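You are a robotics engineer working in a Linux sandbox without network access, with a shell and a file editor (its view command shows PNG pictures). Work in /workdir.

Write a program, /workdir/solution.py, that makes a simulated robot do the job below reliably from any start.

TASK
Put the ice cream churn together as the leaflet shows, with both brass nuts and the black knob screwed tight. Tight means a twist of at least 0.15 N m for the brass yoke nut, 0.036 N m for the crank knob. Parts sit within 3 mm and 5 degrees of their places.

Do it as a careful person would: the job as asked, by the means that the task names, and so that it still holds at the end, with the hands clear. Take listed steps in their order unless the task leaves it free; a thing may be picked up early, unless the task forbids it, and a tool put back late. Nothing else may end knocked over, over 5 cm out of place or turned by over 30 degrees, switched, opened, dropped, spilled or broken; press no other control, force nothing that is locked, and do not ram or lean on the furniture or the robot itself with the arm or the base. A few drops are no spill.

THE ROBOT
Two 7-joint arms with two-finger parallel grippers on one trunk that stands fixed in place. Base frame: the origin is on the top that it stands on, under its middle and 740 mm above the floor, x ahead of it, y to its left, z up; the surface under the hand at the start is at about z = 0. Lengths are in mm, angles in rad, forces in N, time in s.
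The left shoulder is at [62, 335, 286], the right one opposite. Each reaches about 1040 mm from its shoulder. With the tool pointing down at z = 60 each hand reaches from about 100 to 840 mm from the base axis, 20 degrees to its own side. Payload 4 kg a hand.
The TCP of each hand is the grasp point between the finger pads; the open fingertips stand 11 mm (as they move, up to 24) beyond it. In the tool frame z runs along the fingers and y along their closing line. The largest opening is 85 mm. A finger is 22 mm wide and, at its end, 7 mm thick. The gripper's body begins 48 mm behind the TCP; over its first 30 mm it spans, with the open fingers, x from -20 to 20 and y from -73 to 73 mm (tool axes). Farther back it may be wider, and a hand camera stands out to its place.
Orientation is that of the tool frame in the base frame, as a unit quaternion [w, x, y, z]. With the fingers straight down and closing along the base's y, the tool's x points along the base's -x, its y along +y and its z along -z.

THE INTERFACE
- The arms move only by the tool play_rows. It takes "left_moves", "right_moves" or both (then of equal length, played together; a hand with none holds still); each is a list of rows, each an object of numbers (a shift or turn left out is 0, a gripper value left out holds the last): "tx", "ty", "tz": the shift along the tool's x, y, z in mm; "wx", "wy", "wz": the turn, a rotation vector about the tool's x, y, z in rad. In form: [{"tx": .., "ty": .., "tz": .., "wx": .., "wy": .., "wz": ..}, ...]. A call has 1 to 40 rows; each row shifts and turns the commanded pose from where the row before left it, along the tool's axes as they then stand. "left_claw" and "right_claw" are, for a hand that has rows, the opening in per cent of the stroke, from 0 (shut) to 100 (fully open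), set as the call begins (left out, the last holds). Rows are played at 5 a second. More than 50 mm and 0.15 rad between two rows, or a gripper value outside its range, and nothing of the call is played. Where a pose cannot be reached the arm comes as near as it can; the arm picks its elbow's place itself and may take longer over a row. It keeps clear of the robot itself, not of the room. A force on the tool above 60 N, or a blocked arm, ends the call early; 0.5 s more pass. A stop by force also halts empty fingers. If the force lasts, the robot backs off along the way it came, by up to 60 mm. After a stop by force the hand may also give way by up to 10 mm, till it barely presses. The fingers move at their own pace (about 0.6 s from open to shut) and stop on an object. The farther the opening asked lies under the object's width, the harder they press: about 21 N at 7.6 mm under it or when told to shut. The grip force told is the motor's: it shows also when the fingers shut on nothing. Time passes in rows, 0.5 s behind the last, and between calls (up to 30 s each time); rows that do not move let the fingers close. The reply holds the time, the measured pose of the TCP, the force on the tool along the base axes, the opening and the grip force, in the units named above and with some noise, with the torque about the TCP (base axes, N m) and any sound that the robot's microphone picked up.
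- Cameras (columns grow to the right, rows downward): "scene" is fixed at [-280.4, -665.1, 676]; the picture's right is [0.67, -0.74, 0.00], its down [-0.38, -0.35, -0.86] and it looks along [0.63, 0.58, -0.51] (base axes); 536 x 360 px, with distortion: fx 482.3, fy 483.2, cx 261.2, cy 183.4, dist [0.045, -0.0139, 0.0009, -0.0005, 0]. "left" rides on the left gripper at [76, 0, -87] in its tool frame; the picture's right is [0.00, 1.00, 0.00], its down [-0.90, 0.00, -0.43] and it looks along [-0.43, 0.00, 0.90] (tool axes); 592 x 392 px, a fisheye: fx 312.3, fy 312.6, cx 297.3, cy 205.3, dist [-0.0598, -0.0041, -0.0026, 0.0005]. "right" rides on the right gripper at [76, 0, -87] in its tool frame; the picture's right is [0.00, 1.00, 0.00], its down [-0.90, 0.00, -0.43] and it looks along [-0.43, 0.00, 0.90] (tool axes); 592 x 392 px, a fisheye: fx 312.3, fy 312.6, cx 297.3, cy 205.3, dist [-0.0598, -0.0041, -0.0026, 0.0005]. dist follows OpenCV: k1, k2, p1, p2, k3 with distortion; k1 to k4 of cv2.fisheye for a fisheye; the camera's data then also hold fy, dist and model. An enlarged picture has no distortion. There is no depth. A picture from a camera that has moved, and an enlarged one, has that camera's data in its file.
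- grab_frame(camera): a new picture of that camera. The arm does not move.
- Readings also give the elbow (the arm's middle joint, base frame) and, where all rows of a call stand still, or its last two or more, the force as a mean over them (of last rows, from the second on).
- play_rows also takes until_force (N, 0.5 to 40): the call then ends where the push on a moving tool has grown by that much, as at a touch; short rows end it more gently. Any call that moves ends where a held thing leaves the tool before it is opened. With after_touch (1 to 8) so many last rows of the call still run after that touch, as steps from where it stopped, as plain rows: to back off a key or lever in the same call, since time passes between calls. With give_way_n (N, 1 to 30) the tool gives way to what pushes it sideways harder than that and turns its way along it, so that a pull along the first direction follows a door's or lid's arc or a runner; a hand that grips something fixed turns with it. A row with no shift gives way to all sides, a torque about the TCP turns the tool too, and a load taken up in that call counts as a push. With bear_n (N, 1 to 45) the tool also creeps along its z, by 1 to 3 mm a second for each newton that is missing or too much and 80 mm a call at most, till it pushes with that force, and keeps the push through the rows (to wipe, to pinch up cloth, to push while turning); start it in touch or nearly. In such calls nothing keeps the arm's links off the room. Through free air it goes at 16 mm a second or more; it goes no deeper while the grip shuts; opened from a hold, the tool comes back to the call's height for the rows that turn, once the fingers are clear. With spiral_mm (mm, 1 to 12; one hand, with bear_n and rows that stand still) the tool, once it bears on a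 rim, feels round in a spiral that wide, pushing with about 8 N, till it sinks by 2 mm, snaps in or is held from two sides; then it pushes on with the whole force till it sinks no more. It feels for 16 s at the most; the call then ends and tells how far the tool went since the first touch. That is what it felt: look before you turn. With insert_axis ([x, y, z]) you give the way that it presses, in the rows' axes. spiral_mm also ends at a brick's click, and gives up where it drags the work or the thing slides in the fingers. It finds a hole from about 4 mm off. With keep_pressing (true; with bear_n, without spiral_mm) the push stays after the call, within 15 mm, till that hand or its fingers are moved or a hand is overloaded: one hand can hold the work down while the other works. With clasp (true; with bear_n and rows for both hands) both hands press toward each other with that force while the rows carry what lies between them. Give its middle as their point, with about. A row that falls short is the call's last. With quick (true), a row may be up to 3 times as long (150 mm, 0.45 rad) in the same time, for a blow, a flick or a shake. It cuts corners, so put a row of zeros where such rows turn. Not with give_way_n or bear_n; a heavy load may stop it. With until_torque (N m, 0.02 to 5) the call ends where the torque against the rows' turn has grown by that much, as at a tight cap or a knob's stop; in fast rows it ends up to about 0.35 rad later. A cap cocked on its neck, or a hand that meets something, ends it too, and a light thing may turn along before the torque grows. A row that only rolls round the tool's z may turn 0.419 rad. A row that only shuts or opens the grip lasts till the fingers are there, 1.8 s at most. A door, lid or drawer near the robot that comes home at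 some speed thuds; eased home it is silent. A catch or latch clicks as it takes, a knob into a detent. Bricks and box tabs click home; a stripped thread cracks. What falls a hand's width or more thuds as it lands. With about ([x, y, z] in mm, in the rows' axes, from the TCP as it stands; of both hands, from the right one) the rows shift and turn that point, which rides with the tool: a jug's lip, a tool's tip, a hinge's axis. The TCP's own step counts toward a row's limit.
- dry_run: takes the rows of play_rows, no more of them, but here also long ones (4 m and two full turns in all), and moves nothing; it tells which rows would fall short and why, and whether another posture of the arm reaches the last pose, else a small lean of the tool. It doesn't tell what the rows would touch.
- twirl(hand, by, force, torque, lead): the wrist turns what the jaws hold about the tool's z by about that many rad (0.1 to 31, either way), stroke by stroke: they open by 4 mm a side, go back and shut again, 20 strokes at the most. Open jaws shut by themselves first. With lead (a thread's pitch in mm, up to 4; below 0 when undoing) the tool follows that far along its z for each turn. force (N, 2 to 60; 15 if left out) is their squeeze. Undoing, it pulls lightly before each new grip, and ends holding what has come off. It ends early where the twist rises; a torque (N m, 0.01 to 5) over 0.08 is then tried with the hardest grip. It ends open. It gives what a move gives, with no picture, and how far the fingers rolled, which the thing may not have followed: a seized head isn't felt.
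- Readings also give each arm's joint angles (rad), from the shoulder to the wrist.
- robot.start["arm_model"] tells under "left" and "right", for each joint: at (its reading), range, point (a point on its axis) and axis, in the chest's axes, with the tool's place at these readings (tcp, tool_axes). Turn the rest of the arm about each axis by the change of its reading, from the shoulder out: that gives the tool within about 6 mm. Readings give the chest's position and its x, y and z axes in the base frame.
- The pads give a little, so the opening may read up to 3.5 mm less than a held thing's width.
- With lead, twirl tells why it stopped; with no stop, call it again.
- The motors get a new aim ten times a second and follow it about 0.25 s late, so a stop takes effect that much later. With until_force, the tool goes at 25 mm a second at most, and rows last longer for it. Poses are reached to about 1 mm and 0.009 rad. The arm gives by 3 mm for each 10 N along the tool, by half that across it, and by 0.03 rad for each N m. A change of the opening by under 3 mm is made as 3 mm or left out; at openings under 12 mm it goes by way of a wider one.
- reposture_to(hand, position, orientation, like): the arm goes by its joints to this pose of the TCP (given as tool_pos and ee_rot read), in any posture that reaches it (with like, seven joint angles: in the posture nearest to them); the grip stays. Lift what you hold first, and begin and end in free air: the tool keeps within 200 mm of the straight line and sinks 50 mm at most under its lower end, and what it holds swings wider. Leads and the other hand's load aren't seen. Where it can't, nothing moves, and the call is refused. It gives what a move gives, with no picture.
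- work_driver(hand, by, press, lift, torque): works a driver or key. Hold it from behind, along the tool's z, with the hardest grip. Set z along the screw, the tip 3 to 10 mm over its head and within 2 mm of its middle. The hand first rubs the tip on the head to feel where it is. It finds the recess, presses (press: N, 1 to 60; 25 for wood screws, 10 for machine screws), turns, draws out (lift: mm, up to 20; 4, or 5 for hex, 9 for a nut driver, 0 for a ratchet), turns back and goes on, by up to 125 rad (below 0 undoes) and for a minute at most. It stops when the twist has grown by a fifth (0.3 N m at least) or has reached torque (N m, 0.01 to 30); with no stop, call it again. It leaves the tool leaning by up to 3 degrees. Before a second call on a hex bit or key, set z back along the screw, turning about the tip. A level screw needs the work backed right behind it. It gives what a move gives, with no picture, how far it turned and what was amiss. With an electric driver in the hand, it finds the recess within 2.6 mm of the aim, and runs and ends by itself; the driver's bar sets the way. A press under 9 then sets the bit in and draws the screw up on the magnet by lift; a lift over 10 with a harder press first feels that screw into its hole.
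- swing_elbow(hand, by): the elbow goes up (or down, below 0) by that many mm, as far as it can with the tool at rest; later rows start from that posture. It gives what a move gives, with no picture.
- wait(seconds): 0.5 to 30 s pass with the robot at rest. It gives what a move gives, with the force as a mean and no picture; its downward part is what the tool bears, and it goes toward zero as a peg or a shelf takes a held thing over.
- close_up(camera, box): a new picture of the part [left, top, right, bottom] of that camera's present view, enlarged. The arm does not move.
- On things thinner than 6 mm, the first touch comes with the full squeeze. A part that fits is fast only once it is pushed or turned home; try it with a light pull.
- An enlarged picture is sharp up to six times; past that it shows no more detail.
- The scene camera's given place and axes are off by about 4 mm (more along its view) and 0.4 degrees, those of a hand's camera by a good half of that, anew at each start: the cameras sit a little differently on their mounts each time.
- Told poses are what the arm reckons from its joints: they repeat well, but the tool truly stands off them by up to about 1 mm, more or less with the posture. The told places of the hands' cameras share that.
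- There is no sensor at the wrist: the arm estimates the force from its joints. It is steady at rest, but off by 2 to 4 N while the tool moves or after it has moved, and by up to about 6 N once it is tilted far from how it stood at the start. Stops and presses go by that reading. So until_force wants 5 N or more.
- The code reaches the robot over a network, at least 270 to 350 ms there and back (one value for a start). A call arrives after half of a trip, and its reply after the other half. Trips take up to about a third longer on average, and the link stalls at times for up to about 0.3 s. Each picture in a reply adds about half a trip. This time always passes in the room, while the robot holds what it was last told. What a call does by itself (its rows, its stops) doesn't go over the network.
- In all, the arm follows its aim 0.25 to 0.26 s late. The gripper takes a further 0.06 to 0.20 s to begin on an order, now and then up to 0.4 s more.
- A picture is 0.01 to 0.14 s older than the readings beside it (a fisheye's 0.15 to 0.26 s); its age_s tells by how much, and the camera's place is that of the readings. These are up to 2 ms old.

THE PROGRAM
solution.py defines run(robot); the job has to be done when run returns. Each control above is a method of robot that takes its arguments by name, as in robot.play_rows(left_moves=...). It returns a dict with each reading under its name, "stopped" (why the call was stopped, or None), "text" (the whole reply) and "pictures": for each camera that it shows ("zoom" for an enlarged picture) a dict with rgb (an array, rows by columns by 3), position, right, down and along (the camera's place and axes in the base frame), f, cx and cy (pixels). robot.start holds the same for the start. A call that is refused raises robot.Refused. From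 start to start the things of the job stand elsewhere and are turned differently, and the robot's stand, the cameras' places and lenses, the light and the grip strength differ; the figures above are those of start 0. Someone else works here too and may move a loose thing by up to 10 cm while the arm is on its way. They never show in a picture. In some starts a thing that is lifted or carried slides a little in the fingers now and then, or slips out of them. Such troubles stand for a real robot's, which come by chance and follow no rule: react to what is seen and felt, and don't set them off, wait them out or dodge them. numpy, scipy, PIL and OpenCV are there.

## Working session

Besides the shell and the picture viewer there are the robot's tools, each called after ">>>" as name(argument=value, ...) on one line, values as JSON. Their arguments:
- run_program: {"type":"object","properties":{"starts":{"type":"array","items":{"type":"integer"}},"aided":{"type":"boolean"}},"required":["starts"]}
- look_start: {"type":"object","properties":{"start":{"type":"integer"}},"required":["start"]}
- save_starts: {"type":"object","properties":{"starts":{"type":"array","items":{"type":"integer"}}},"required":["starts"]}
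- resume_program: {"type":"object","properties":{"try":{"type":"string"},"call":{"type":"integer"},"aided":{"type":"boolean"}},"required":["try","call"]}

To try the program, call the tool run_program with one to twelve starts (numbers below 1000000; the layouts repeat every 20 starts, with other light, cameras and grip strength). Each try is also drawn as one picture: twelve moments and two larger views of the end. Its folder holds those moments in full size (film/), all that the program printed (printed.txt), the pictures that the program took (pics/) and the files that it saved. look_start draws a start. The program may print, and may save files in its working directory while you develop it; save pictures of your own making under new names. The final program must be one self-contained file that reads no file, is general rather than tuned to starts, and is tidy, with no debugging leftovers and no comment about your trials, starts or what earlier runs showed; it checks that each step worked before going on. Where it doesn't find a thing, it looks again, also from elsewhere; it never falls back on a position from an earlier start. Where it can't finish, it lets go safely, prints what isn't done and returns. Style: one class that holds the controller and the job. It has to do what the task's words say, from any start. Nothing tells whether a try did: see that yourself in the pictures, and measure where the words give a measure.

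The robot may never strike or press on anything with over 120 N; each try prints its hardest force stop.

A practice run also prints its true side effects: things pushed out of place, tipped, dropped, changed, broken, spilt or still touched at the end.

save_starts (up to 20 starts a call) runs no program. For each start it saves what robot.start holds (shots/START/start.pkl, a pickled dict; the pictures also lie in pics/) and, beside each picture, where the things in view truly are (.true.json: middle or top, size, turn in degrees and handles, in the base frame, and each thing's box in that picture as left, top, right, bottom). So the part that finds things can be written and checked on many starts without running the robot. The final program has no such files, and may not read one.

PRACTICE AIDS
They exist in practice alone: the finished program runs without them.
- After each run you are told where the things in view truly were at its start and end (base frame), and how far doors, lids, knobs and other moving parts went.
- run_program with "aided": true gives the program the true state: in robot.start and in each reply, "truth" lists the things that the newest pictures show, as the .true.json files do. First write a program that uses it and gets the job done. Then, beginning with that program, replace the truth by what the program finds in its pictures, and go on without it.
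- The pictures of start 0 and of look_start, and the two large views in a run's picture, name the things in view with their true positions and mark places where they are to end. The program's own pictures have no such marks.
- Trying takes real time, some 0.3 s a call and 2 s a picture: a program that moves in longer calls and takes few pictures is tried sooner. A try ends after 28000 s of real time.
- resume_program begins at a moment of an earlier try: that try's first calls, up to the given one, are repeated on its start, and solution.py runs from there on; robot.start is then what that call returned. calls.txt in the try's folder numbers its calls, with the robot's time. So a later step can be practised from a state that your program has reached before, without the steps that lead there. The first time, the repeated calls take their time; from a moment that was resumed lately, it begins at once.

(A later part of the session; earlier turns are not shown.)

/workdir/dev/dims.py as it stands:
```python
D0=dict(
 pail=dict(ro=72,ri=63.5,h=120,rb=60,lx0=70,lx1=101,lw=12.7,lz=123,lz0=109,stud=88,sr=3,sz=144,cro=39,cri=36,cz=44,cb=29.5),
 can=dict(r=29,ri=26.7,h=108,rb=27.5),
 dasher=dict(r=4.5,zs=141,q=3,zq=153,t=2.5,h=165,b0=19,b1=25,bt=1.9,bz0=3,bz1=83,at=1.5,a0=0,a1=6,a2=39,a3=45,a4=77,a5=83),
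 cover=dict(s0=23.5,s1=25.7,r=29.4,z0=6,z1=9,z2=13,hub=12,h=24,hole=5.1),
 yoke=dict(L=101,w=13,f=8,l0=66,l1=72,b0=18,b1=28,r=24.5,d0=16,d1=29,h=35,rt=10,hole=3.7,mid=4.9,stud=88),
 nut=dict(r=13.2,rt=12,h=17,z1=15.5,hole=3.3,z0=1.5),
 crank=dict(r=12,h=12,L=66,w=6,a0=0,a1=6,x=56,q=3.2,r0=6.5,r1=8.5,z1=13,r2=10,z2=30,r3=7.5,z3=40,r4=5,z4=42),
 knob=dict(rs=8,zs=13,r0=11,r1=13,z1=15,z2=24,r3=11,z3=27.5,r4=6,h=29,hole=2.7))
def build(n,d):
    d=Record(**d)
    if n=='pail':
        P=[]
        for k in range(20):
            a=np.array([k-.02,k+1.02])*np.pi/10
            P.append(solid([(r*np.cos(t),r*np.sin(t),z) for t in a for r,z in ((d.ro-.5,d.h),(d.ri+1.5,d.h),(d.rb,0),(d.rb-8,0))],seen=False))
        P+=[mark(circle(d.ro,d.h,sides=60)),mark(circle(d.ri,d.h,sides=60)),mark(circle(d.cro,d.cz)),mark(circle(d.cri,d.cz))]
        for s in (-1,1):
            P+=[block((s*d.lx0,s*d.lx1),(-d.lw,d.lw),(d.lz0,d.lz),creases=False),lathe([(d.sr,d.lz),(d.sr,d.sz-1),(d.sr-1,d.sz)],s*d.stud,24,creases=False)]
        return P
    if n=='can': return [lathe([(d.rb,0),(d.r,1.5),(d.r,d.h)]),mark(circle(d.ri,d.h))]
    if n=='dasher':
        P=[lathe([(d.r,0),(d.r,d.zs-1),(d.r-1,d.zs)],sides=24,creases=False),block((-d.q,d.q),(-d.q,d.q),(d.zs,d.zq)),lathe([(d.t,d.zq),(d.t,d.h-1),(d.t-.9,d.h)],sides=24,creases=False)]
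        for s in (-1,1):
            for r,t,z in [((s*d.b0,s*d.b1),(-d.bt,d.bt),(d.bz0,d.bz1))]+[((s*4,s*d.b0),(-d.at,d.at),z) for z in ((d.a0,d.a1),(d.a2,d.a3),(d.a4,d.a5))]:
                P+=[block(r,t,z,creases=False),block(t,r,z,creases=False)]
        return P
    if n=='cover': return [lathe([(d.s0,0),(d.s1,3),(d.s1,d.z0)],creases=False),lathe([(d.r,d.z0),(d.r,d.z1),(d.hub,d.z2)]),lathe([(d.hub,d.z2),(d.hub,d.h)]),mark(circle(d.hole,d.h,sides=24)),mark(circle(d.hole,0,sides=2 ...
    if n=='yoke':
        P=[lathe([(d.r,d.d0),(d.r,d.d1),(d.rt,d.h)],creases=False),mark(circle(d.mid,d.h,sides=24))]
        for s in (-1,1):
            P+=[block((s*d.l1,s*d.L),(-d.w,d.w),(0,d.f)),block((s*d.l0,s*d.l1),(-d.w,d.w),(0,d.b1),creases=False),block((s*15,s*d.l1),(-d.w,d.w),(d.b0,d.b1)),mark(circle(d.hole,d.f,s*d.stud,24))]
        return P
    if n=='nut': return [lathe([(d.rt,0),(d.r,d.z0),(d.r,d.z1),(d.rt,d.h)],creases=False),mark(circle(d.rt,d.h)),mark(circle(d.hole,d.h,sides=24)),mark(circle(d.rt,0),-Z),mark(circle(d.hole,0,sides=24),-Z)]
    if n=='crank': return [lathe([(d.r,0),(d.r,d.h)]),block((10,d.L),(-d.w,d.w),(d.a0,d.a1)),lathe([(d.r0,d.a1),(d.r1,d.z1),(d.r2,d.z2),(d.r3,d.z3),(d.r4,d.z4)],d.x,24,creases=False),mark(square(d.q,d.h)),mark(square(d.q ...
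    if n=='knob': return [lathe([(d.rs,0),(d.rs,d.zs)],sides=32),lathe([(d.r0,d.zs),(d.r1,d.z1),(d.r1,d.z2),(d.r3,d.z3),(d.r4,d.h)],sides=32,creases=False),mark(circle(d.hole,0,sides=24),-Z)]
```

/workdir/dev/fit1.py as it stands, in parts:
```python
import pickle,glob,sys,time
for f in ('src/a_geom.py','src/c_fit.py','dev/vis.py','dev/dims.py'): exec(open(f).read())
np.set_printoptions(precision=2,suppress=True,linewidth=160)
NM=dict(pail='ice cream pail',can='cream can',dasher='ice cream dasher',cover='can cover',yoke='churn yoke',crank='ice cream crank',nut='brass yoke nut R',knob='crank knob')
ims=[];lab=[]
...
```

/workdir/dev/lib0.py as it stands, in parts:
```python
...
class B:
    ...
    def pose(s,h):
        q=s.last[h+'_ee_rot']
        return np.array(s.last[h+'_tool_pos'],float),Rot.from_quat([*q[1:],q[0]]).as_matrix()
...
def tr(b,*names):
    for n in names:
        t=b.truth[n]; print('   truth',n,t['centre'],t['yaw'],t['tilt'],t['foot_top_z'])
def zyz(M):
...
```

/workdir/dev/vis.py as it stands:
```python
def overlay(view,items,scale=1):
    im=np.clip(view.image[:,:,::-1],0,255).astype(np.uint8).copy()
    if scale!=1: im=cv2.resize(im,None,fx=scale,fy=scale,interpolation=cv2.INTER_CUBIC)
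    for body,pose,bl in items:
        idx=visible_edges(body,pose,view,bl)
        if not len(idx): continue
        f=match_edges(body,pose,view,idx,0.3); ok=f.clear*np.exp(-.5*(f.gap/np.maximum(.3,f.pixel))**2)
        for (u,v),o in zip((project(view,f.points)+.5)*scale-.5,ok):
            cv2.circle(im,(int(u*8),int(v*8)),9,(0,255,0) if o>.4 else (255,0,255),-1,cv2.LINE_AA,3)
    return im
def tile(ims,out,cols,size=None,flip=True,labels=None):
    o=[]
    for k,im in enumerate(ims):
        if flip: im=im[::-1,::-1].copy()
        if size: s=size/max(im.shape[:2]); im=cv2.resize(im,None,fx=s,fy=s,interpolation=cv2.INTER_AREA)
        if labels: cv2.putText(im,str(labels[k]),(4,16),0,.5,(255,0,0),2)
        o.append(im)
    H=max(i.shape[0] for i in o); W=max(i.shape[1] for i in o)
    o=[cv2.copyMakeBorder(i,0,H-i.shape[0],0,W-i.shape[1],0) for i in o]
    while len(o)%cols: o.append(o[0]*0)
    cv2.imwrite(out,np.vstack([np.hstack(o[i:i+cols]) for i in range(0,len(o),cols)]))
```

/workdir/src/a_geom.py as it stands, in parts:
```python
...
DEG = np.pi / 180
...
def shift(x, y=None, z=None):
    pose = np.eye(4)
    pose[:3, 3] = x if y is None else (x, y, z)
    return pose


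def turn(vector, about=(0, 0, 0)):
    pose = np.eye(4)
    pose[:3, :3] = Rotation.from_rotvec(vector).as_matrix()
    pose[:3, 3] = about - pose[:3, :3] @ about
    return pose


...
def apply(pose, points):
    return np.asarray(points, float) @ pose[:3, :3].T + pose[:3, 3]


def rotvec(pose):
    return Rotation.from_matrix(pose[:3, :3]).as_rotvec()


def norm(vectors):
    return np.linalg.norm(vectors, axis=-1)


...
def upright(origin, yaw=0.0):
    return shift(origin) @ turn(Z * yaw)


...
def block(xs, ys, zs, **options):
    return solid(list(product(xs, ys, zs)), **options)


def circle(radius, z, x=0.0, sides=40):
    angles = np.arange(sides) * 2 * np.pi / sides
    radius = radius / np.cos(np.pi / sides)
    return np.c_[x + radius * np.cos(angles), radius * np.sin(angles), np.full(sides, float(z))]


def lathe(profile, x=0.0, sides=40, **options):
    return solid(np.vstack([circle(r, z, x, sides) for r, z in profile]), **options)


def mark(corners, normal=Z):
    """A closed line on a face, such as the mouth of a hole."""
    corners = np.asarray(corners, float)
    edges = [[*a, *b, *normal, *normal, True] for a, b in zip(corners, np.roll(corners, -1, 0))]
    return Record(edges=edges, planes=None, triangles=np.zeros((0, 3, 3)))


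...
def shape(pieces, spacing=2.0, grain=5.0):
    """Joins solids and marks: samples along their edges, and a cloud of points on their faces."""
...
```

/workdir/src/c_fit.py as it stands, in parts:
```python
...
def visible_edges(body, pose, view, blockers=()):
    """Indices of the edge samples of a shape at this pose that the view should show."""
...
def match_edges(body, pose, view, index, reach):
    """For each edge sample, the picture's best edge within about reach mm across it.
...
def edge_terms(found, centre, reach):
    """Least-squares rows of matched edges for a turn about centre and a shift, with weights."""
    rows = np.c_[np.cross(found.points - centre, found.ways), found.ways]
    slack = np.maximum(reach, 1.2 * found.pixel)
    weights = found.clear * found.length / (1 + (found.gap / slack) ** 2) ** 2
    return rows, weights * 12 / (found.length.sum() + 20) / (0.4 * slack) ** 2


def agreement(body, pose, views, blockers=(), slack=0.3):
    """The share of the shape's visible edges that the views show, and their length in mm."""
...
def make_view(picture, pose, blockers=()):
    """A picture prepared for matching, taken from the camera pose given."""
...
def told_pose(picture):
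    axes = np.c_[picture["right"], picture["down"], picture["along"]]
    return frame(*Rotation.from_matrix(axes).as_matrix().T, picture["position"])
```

View /workdir/tmp/a.png

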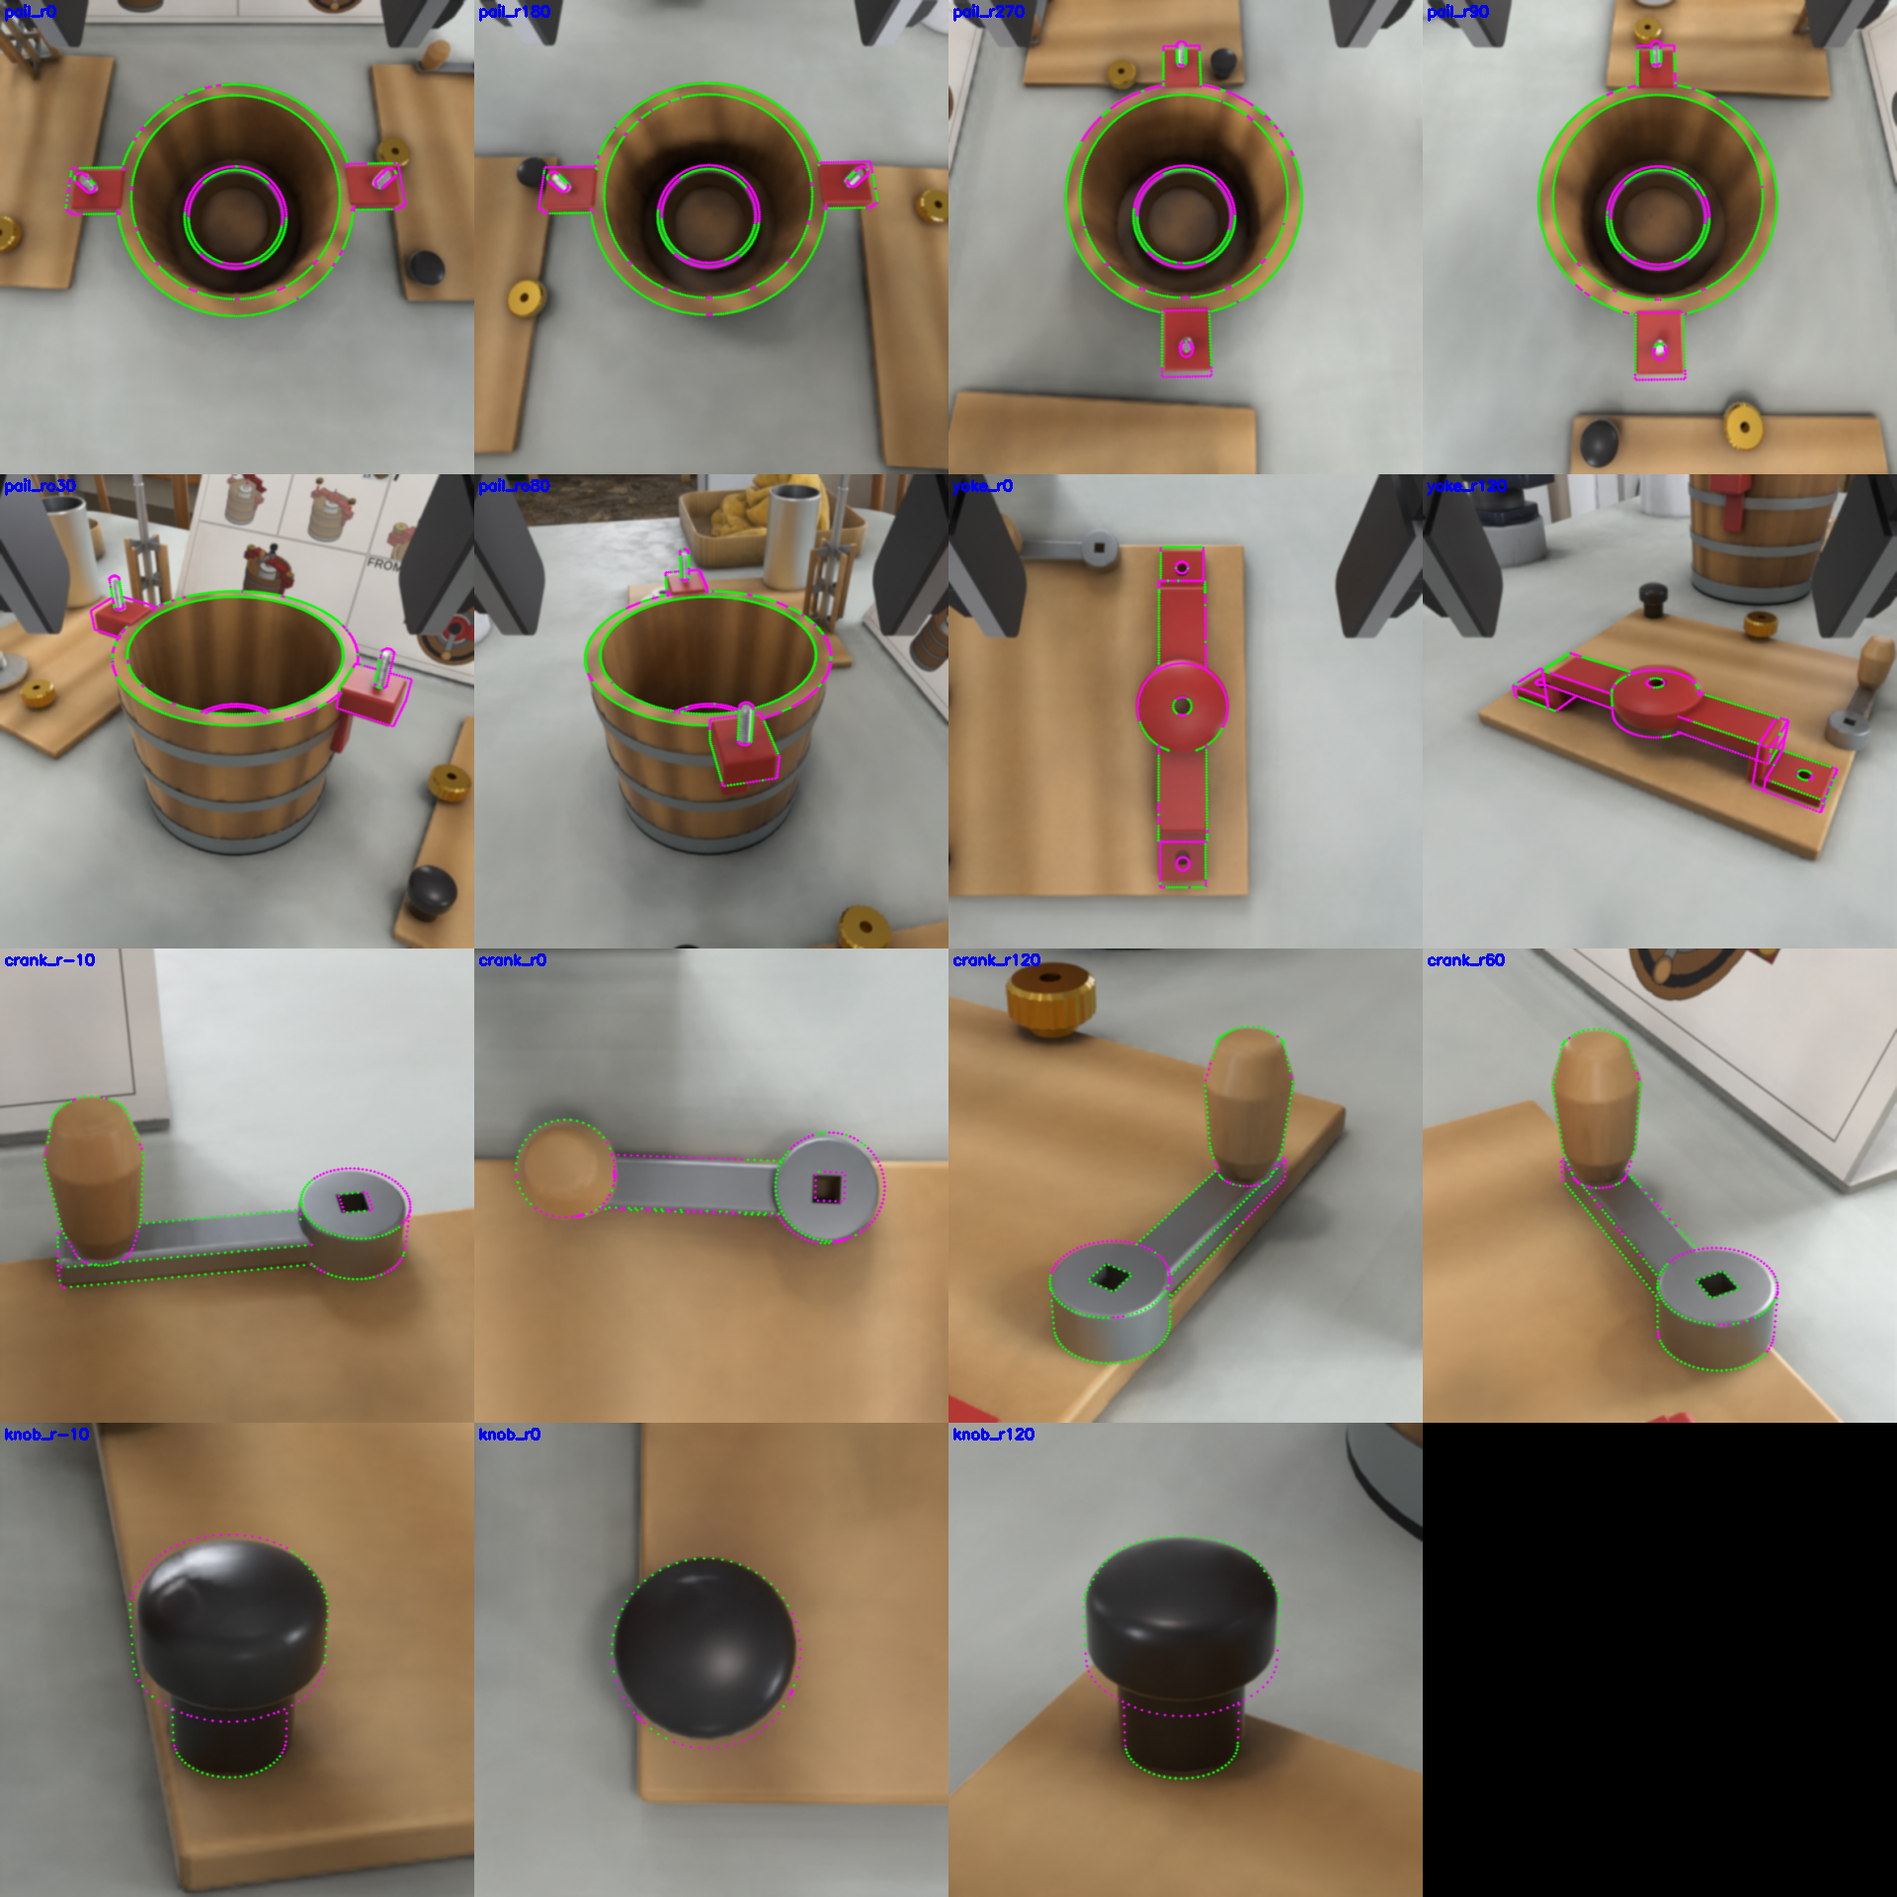

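```bash
cd /workdir; python3 - <<'EOF'
s=open('dev/dims.py').read()
s=s.replace("nut=dict(r=13.2,rt=12,h=17,z1=15.5,hole=3.3,z0=1.5)","nut=dict(r=13.2,rt=12,h=17,z1=15.5,hole=3.3,z0=6.5,zc=5,rc=8)")
s=s.replace("[lathe([(d.rt,0),(d.r,d.z0),(d.r,d.z1),(d.rt,d.h)],creases=False),mark(circle(d.rt,d.h)),mark(circle(d.hole,d.h,sides=24)),mark(circle(d.rt,0),-Z),","[lathe([(d.rt,d.zc),(d.r,d.z0),(d.r,d.z1),(d.rt,d.h)],creases=False),lathe([(d.rc,0),(d.rc,d.zc)],sides=32),mark(circle(d.rt,d.h)),mark(circle(d.hole,d.h,sides=24)),")
s=s.replace("lx1=101,lw=12.7,lz=123,lz0=109","lx1=101,lw=12.7,lz=122,lz0=108").replace("cro=39,cri=36,cz=44","cro=38,cri=35.5,cz=54").replace("ro=72,ri=63.5,h=120","ro=71.5,ri=63,h=122")
s=s.replace("rs=8,zs=13,r0=11,r1=13,z1=15,z2=24","rs=8.7,zs=15,r0=11,r1=12.9,z1=17,z2=25")
s=s.replace("f=8,l0=66,l1=72,b0=18,b1=28,r=24.5,d0=16,d1=29","f=6,l0=65,l1=71,b0=16,b1=26,r=24.3,d0=16,d1=29")
open('dev/dims.py','w').write(s)
EOF
cat > dev/bundle.py <<'EOF'
import pickle,glob,sys,time,json,os
for f in ('src/a_geom.py','src/c_fit.py','dev/vis.py','dev/dims.py'): exec(open(f).read())
np.set_printoptions(precision=2,suppress=True,linewidth=160)
NM=dict(pail='ice cream pail',can='cream can',dasher='ice cream dasher',cover='can cover',yoke='churn yoke',crank='ice cream crank',nut='brass yoke nut R',knob='crank knob')
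D={n:dict(d) for n,d in D0.items()}
KNOWN={('pail','sz'):144,('pail','lx1'):101,('can','h'):108,('can','r'):29,('dasher','h'):165,('dasher','b1'):25,('cover','h'):24,('yoke','L'):101,('yoke','h'):35,('nut','h'):17,('knob','h'):29,('crank','z4'):42}
obs=[];poses={};cams={}
files=[(f,f.split('/')[-1].split('_')[0],f.split('_')[-1][0]) for f in sorted(glob.glob('runs/008_start5/*.pkl'))]
A='runs/005_start0/'
files+=[(A+a+'.pkl',n,h) for a,n,h in [('pail_top','pail','l'),('pail_obl','pail','l'),('pail_in','pail','l'),('pail_in2','pail','l'),('can_top','can','l'),('can_obl','can','l'),('dash_top','dasher','l'),('dash_obl','dasher','l'),('dash_obl_top','dasher','l'),('dash_obl_bot','dasher','l'),('cover_top','cover','l'),('cover_obl','cover','l'),('knob_top','knob','r'),('knob_obl','knob','r'),('nut_obl','nut','r'),('yoke_top','yoke','r'),('yoke_obl','yoke','r')]]
for f,n,h in files:
    p,t,l=pickle.load(open(f,'rb')); t=t[NM[n]]; run=f.split('/')[1]
    key=(run,n,tuple(t['centre'])); body=shape(build(n,D[n]),1.5,100)
    if key not in poses: poses[key]=[upright(t['centre'],t['yaw']*DEG)@shift(-body.centre),t]; 
    if t['tilt']==0: poses[key][0][2,3]=t['foot_top_z'][0]
    else: poses[key][0]=upright(t['centre'],t['yaw']*DEG)@turn(-Y*3*DEG)@shift(-body.centre)
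    cams.setdefault((run,h),np.eye(4))
    v=make_view(p,told_pose(p)); obs.append(Record(f=f,n=n,key=key,cam=(run,h),v=v,told=v.pose,s=np.zeros(3)))
ix={};N=0
for k in poses: ix[k]=N;N+=6
for k in cams: ix[k]=N;N+=6
for o in obs: ix[o.f]=N;N+=3
for n in D:
    for k in D[n]: ix[n,k,0]=N;N+=1
feat=lambda b:np.c_[b.points,np.abs(b.normals.sum(1)),np.abs(b.tangents)]
for it,reach in enumerate([3,3,2,2,2,1.5,1.5,1.2,1.2,1,1,.7,.7,.5,.5,.4,.4,.3,.3,.3,.25,.25]):
    M=np.zeros((N,N));V=np.zeros(N)
    def prior(i,val,s): M[i,i]+=s**-2; V[i]-=val*s**-2
    S={n:shape(build(n,D[n]),1.5,100) for n in D}; J={}
    for n in D:
        cols=[]
        for k in D[n]:
            if it>=3:
                b=shape(build(n,{**D[n],k:D[n][k]+.02}),1.5,100); j=cKDTree(feat(b)).query(feat(S[n]))[1]; dd=b.points[j]-S[n].points
                dd-=S[n].tangents*(dd*S[n].tangents).sum(1)[:,None]; dd[norm(dd)>.06]=0; cols.append(dd/.02)
            else: cols.append(S[n].points*0)
            prior(ix[n,k,0],D[n][k]-KNOWN.get((n,k),D0[n][k]),.1 if (n,k) in KNOWN else 1.)
        J[n]=np.stack(cols,-1)
    for k,(P,t) in poses.items():
        i=ix[k]; r=np.cross(Z,P[:3,2]); c=apply(P,S[k[1]].centre)-t['centre']
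        if t['tilt']==0: prior(i,r[0],3e-4);prior(i+1,r[1],3e-4);prior(i+5,P[2,3]-t['foot_top_z'][0],.05)
        else: prior(i,0,.1);prior(i+1,0,.1);prior(i+5,c[2],1)
        prior(i+2,0,.05);prior(i+3,c[0],1);prior(i+4,c[1],1)
    for k,Cm in cams.items():
        for j,(val,s) in enumerate(zip(np.r_[rotvec(Cm),Cm[:3,3]],[.004]*3+[2]*3)): prior(ix[k]+j,val,s)
    for o in obs:
        P=poses[o.key][0]; o.v.pose=shift(o.s)@o.told@cams[o.cam]; b=S[o.n]
        idx=visible_edges(b,P,o.v); f=match_edges(b,P,o.v,idx,reach); rows,w=edge_terms(f,P[:3,3],reach)
        R=o.v.pose[:3,:3]
        rc=-np.c_[np.cross(f.points-o.v.pose[:3,3],f.ways)@R,f.ways@R]
        rd=np.einsum('ni,nik->nk',f.ways@P[:3,:3],J[o.n][idx])
        Aa=np.c_[rows,rc,-f.ways,rd]; ii=np.r_[ix[o.key]+np.arange(6),ix[o.cam]+np.arange(6),ix[o.f]+np.arange(3),[ix[o.n,k,0] for k in D[o.n]]]
        w=w*6; M[np.ix_(ii,ii)]+=Aa.T*w@Aa; V[ii]+=Aa.T*w@f.gap
        for j in range(3): prior(ix[o.f]+j,o.s[j],.5)
    x=np.linalg.solve(M,V)
    for k in poses: i=ix[k]; P=poses[k][0]; poses[k][0]=shift(x[i+3:i+6])@turn(x[i:i+3],P[:3,3])@P
    for k in cams: i=ix[k]; cams[k]=cams[k]@shift(x[i+3:i+6])@turn(x[i:i+3])
    for o in obs: o.s=o.s+x[ix[o.f]:ix[o.f]+3]
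    for n in D:
        for k in D[n]: D[n][k]+=x[ix[n,k,0]]
sd=np.sqrt(np.diag(np.linalg.inv(M)))
for n in D: print(n,' '.join(f"{k}={D[n][k]:.2f}"+('?' if sd[ix[n,k,0]]>.3 else '') for k in D[n]))
for k,Cm in cams.items(): print(k,rotvec(Cm)*1000,Cm[:3,3])
json.dump(D,open('dev/D.json','w'))
ims={}
for o in obs:
    P=poses[o.key][0]; b=shape(build(o.n,D[o.n]),1.5,100); o.v.pose=shift(o.s)@o.told@cams[o.cam]; nm=o.f.split('/')[-1][:-4]
    print(nm,'%.2f'%agreement(b,P,[o.v])[0],o.s,end=' | ')
    ims[nm]=overlay(o.v,[(b,P,())])
pickle.dump(ims,open('tmp/ims.pkl','wb'))
L=['pail_ro80','pail_obl','yoke_r120','yoke_obl','nut_r120','nut_r-10','knob_r120','dasher_l40','dash_obl_top','dash_obl_bot','cover_l-90','can_l40']
tile([ims[k] for k in L],'tmp/a.png',4,500,labels=L)
EOF
time python3 dev/bundle.py
```

```text
pail ro=74.04 ri=64.91 h=122.13 rb=60.00? lx0=70.18 lx1=100.88 lw=12.83 lz=123.12 lz0=109.23 stud=88.08 sr=2.99 sz=143.98 cro=38.33 cri=35.29 cz=49.52 cb=29.50?
can r=29.04 ri=26.95 h=108.03 rb=27.50?
dasher r=4.45 zs=141.59 q=2.88 zq=153.17 t=2.49 h=165.02 b0=18.12 b1=24.64 bt=1.80 bz0=2.30 bz1=84.85 at=1.36 a0=-0.73 a1=6.51 a2=38.43 a3=45.77 a4=77.67 a5=82.86
cover s0=23.50? s1=25.70? r=29.59 z0=5.91 z1=8.91 z2=12.91 hub=12.03 h=24.01 hole=5.24
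yoke L=101.00 w=14.00 f=5.48 l0=63.51 l1=69.64 b0=18.89 b1=26.55 r=25.85 d0=16.48 d1=31.67 h=34.98 rt=10.00? hole=3.95 mid=5.05 stud=88.24
nut r=13.77 rt=12.03 h=17.02 z1=14.17 hole=3.34 z0=6.30 zc=4.45 rc=7.33
crank r=11.65 h=12.22 L=65.95 w=5.39 a0=-0.18 a1=6.87 x=56.17 q=3.17 r0=5.47 r1=8.82 z1=14.16 r2=10.30 z2=32.06 r3=7.49 z3=40.72 r4=6.14 z4=41.99
knob rs=8.76 zs=14.95 r0=11.53 r1=12.79 z1=16.56 z2=24.46 r3=11.69 z3=26.40 r4=6.00? h=29.00 hole=2.70?
('008_start5', 'l') [ 1.01 -0.36  1.18] [-1.71  0.49  3.16]
('008_start5', 'r') [ 2.28 -1.56 -2.48] [-0.01 -0.21 -5.94]
('005_start0', 'l') [ 1.52 -5.46  3.51] [-0.21  0.79  1.4 ]
('005_start0', 'r') [ 3.25  1.23 -1.08] [-0.76 -0.91 -2.69]
can_l-90 0.84 [0.25 0.32 0.3 ] | can_l0 0.87 [ 0.24 -0.56 -0.38] | can_l40 0.82 [-0.69  0.1  -1.22] | can_l90 0.88 [0.18 0.04 0.16] | cover_l-90 0.89 [-0.31  0.21  0.15] | cover_l0 0.89 [ 0.49 -0.17  0.33] | cover_l90 0.88 [-0.26 -0.04 -0.68] | crank_r-10 0.77 [ 0.14  0.07 -0.02] | crank_r0 0.72 [-0.38 -0.18  0.29] | crank_r120 0.73 [-0.01  0.22 -0.13] | crank_r60 0.69 [ 0.21 -0.14 -0.15] | dasher_l-90 0.70 [0.01 0.45 0.47] | dasher_l0 0.58 [ 0.25 -0.02 -0.02] | dasher_l40 0.73 [-0.39 -0.   -0.15] | dasher_l90 0.69 [-0.03 -0.37 -0.08] | knob_r-10 0.76 [-0.01  0.09 -0.19] | knob_r0 0.76 [ 0.04 -0.29  0.57] | knob_r120 0.78 [-0.09  0.31 -0.46] | nut_r-10 0.72 [-0.05  0.06 -0.29] | nut_r0 0.59 [0.05 0.04 0.12] | nut_r120 0.78 [ 0.   -0.07 -0.07] | pail_l0 0.69 [ 0.39  0.15 -0.02] | pail_l180 0.68 [-0.16  0.12  0.08] | pail_l270 0.68 [-0.2  -0.53  0.11] | pail_l90 0.69 [-0.    0.35 -0.23] | pail_r0 0.67 [0.22 0.17 0.29] | pail_r180 0.67 [-0.36  0.07  0.43] | pail_r270 0.68 [ 0.01 -0.29  0.23] | pail_r90 0.67 [-0.06  0.38  0.37] | pail_ro30 0.68 [-0.08  0.07 -0.18] | pail_ro80 0.68 [ 0.22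 -0.2  -0.2 ] | yoke_r0 0.86 [-0.07  0.4  -0.41] | yoke_r120 0.68 [ 0.05 -0.45  0.05] | pail_top 0.85 [ 0.13  0.15 -0.2 ] | pail_obl 0.60 [-0.09 -0.1   0.02] | pail_in 0.95 [ 0.13  0.17 -0.05] | pail_in2 0.40 [-0.11 -0.15  0.27] | can_top 0.84 [ 0.4  -0.24 -0.24] | can_obl 0.84 [-0.36  0.15  0.21] | dash_top 0.70 [ 0.33 -0.56  0.06] | dash_obl 0.60 [-0.25  0.21 -0.16] | dash_obl_top 0.71 [-0.2   0.25 -0.35] | dash_obl_bot 0.74 [ 0.06  0.18 -0.54] | cover_top 0.88 [ 0.17 -0.41 -0.11] | cover_obl 0.82 [-0.04  0.34  0.18] | knob_top 0.77 [ 0.08  0.1  -0.14] | knob_obl 0.73 [-0.17 -0.16  0.08] | nut_obl 0.65 [-0.13 -0.11 -0.07] | yoke_top 0.82 [ 0.15  0.09 -0.1 ] | yoke_obl 0.67 [-0.18 -0.08  0.06] | 
real	1m1.799s
user	1m5.593s
sys	0m0.408s
```

View /workdir/tmp/a.png

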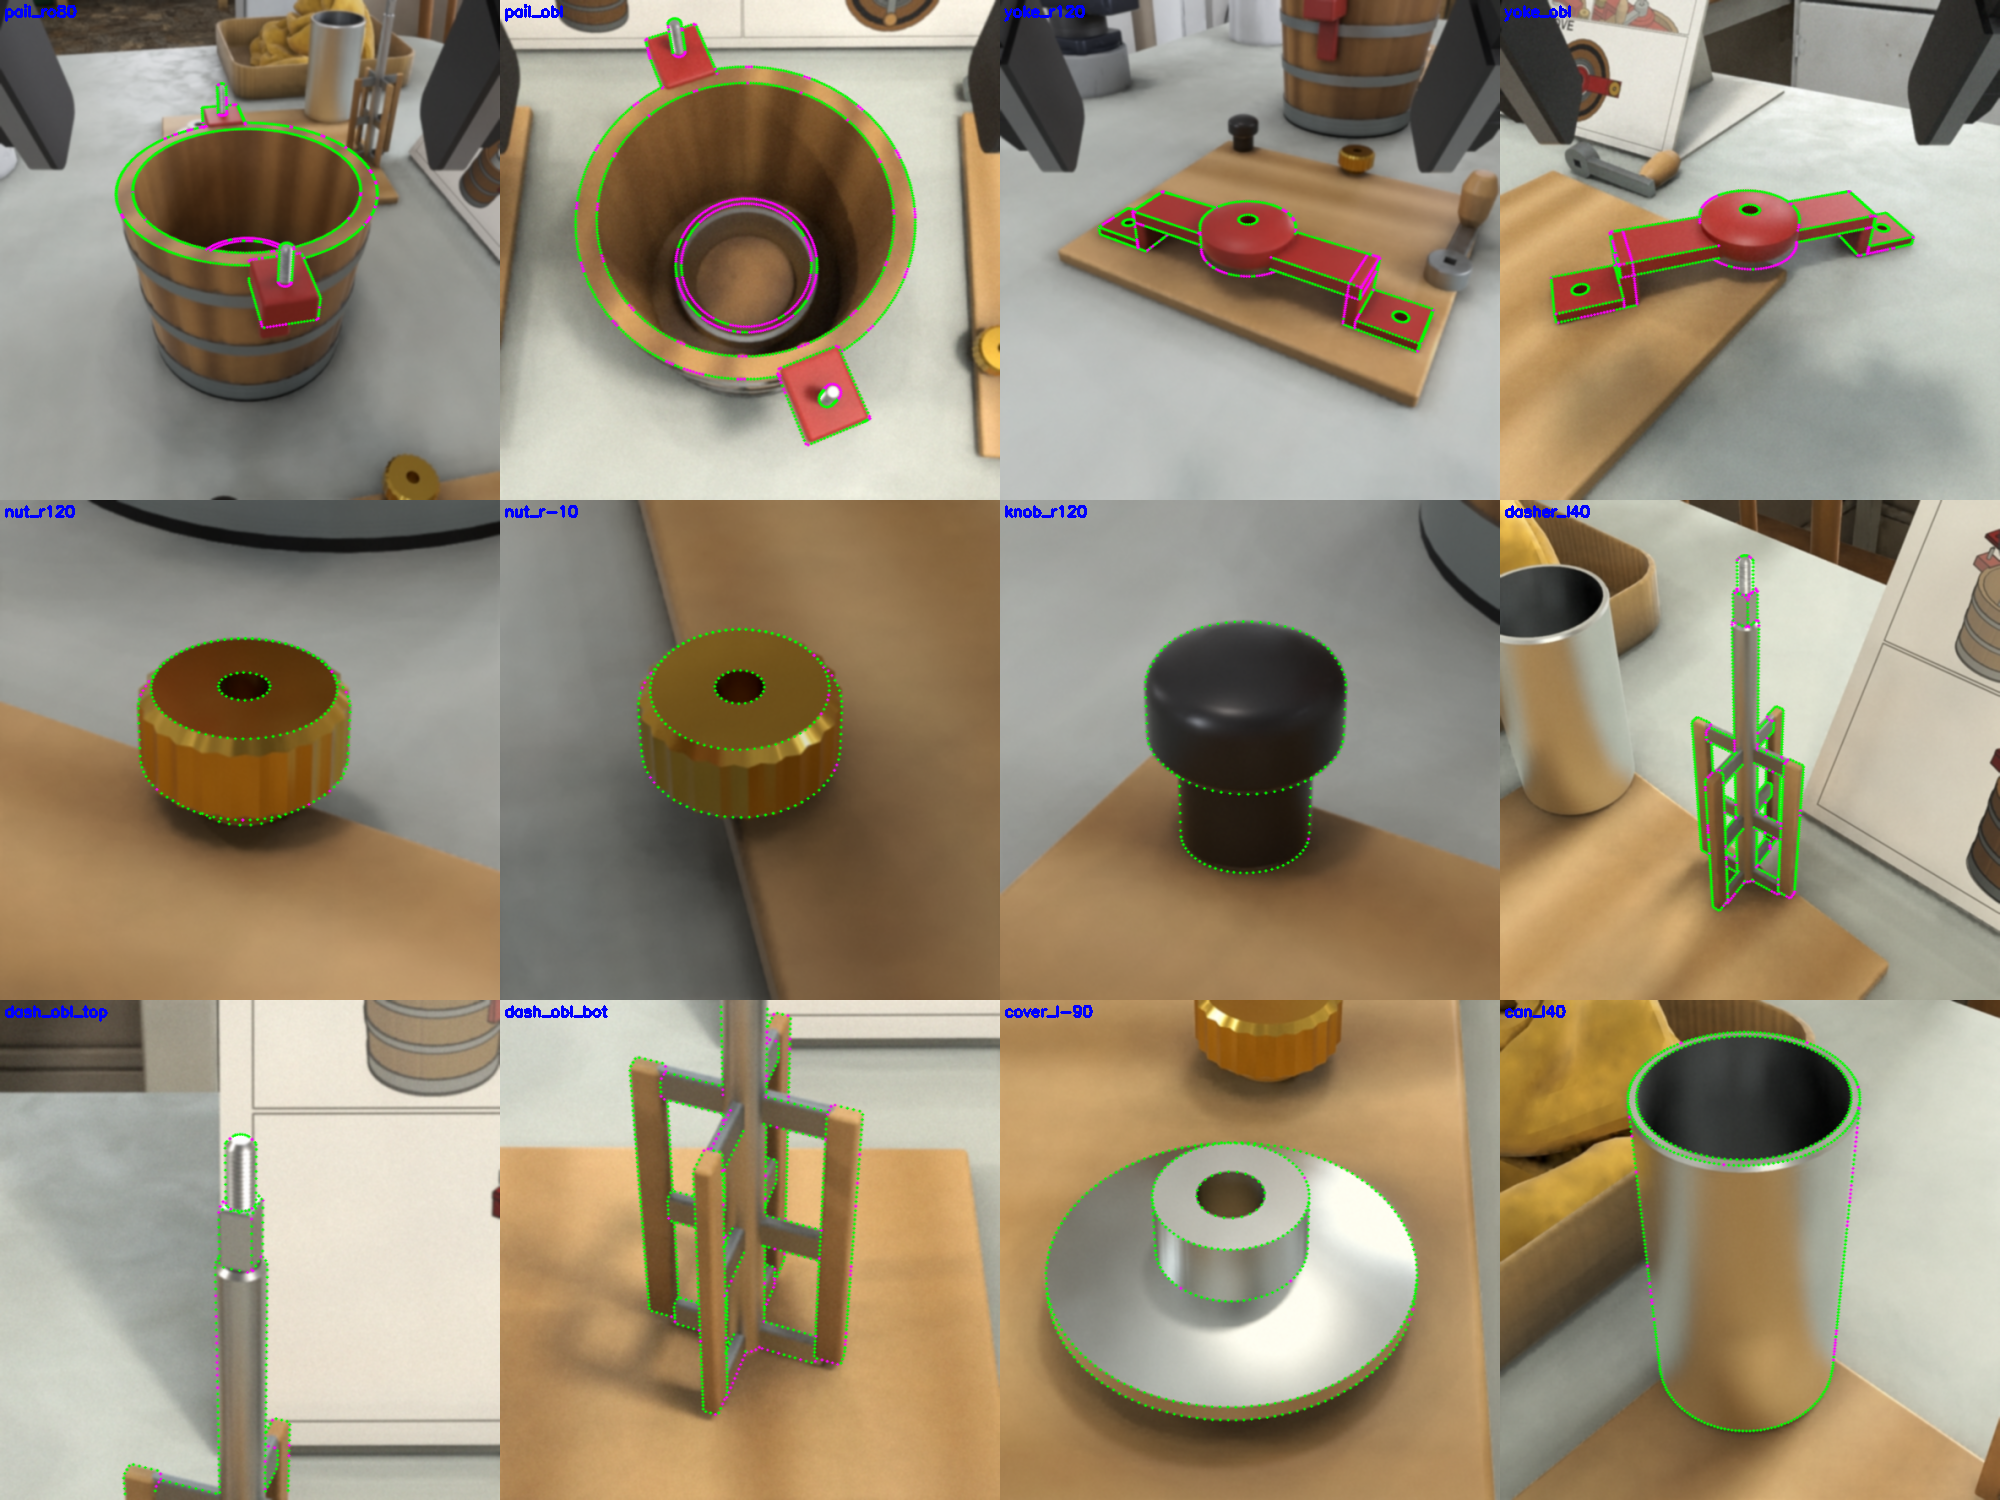

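```bash
cd /workdir; python3 - <<'EOF'
import json
D=json.load(open('dev/D.json'))
D['pail'].update(cz=34,cro=39.5,cri=36.5,rb=62); D['yoke'].update(l0=65,l1=71,bx=70,f=6,b0=19,b1=27,d0=18)
s=open('dev/dims.py').read()
s="D0="+repr({n:{k:round(v,2) for k,v in d.items()} for n,d in D.items()})+"\n"+s[s.index('def build'):]
s=s.replace("block((s*d.l0,s*d.l1),(-d.w,d.w),(0,d.b1),creases=False),block((s*15,s*d.l1),(-d.w,d.w),(d.b0,d.b1))","block((s*d.l0,s*d.l1),(-d.w,d.w),(0,d.b1-2),creases=False),block((s*15,s*d.bx),(-d.w,d.w),(d.b0,d.b1))")
s=s.replace("mark(circle(d.cri,d.cz))]","mark(circle(d.cri,d.cz)),mark(circle(d.rb,0,sides=60))]")
open('dev/dims.py','w').write(s)
s=open('dev/bundle.py').read()
s=s.replace("L=['pail_ro80','pail_obl','yoke_r120','yoke_obl','nut_r120','nut_r-10','knob_r120','dasher_l40','dash_obl_top','dash_obl_bot','cover_l-90','can_l40']","L=['pail_ro80','pail_obl','yoke_r120','yoke_obl']").replace("4,500,labels","4,500,labels").replace("    print(nm,'%.2f'","    if 0: print(nm,'%.2f'").replace("[3,3,2,2,2,1.5,1.5,1.2,1.2,1,1,","[3,3,2,2,1.5,1.2,1,")
open('dev/bundle.py','w').write(s)
EOF
python3 dev/bundle.py
```

```text
pail ro=74.12 ri=64.99 h=121.93 rb=63.70 lx0=70.29 lx1=100.94 lw=12.83 lz=123.01 lz0=109.03 stud=88.17 sr=2.98 sz=143.96 cro=40.10 cri=36.91 cz=33.60 cb=29.50?
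can r=29.05 ri=26.96 h=108.03 rb=27.50?
dasher r=4.45 zs=141.65 q=2.88 zq=153.21 t=2.49 h=165.04 b0=18.12 b1=24.64 bt=1.80 bz0=2.34 bz1=84.92 at=1.36 a0=-0.68 a1=6.57 a2=38.49 a3=45.84 a4=77.73 a5=82.92
cover s0=23.50? s1=25.70? r=29.60 z0=5.90 z1=8.91 z2=12.90 hub=12.04 h=24.00 hole=5.24
yoke L=101.03 w=14.00 f=5.51 l0=63.30 l1=69.91 b0=18.97 b1=26.62 r=25.84 d0=20.90 d1=31.77 h=34.98 rt=10.00? hole=3.94 mid=5.05 stud=88.27 bx=69.59
nut r=13.79 rt=12.03 h=17.01 z1=14.02 hole=3.34 z0=6.31 zc=4.39 rc=7.36
crank r=11.66 h=12.27 L=65.97 w=5.40 a0=-0.31 a1=6.90 x=56.17 q=3.17 r0=5.50 r1=8.88 z1=14.36 r2=10.29 z2=32.30 r3=7.45 z3=40.81 r4=6.24 z4=41.99
knob rs=8.77 zs=15.00 r0=11.60 r1=12.80 z1=16.56 z2=24.45 r3=11.72 z3=26.39 r4=6.00? h=29.00 hole=2.70?
('008_start5', 'l') [ 0.7  -0.14  1.  ] [-1.76  0.41  3.08]
('008_start5', 'r') [ 2.3  -1.22 -2.43] [-0.1  -0.23 -6.08]
('005_start0', 'l') [ 1.69 -5.53  3.62] [-0.21  0.79  1.35]
('005_start0', 'r') [ 3.07  1.04 -1.56] [-0.69 -0.89 -2.77]
```

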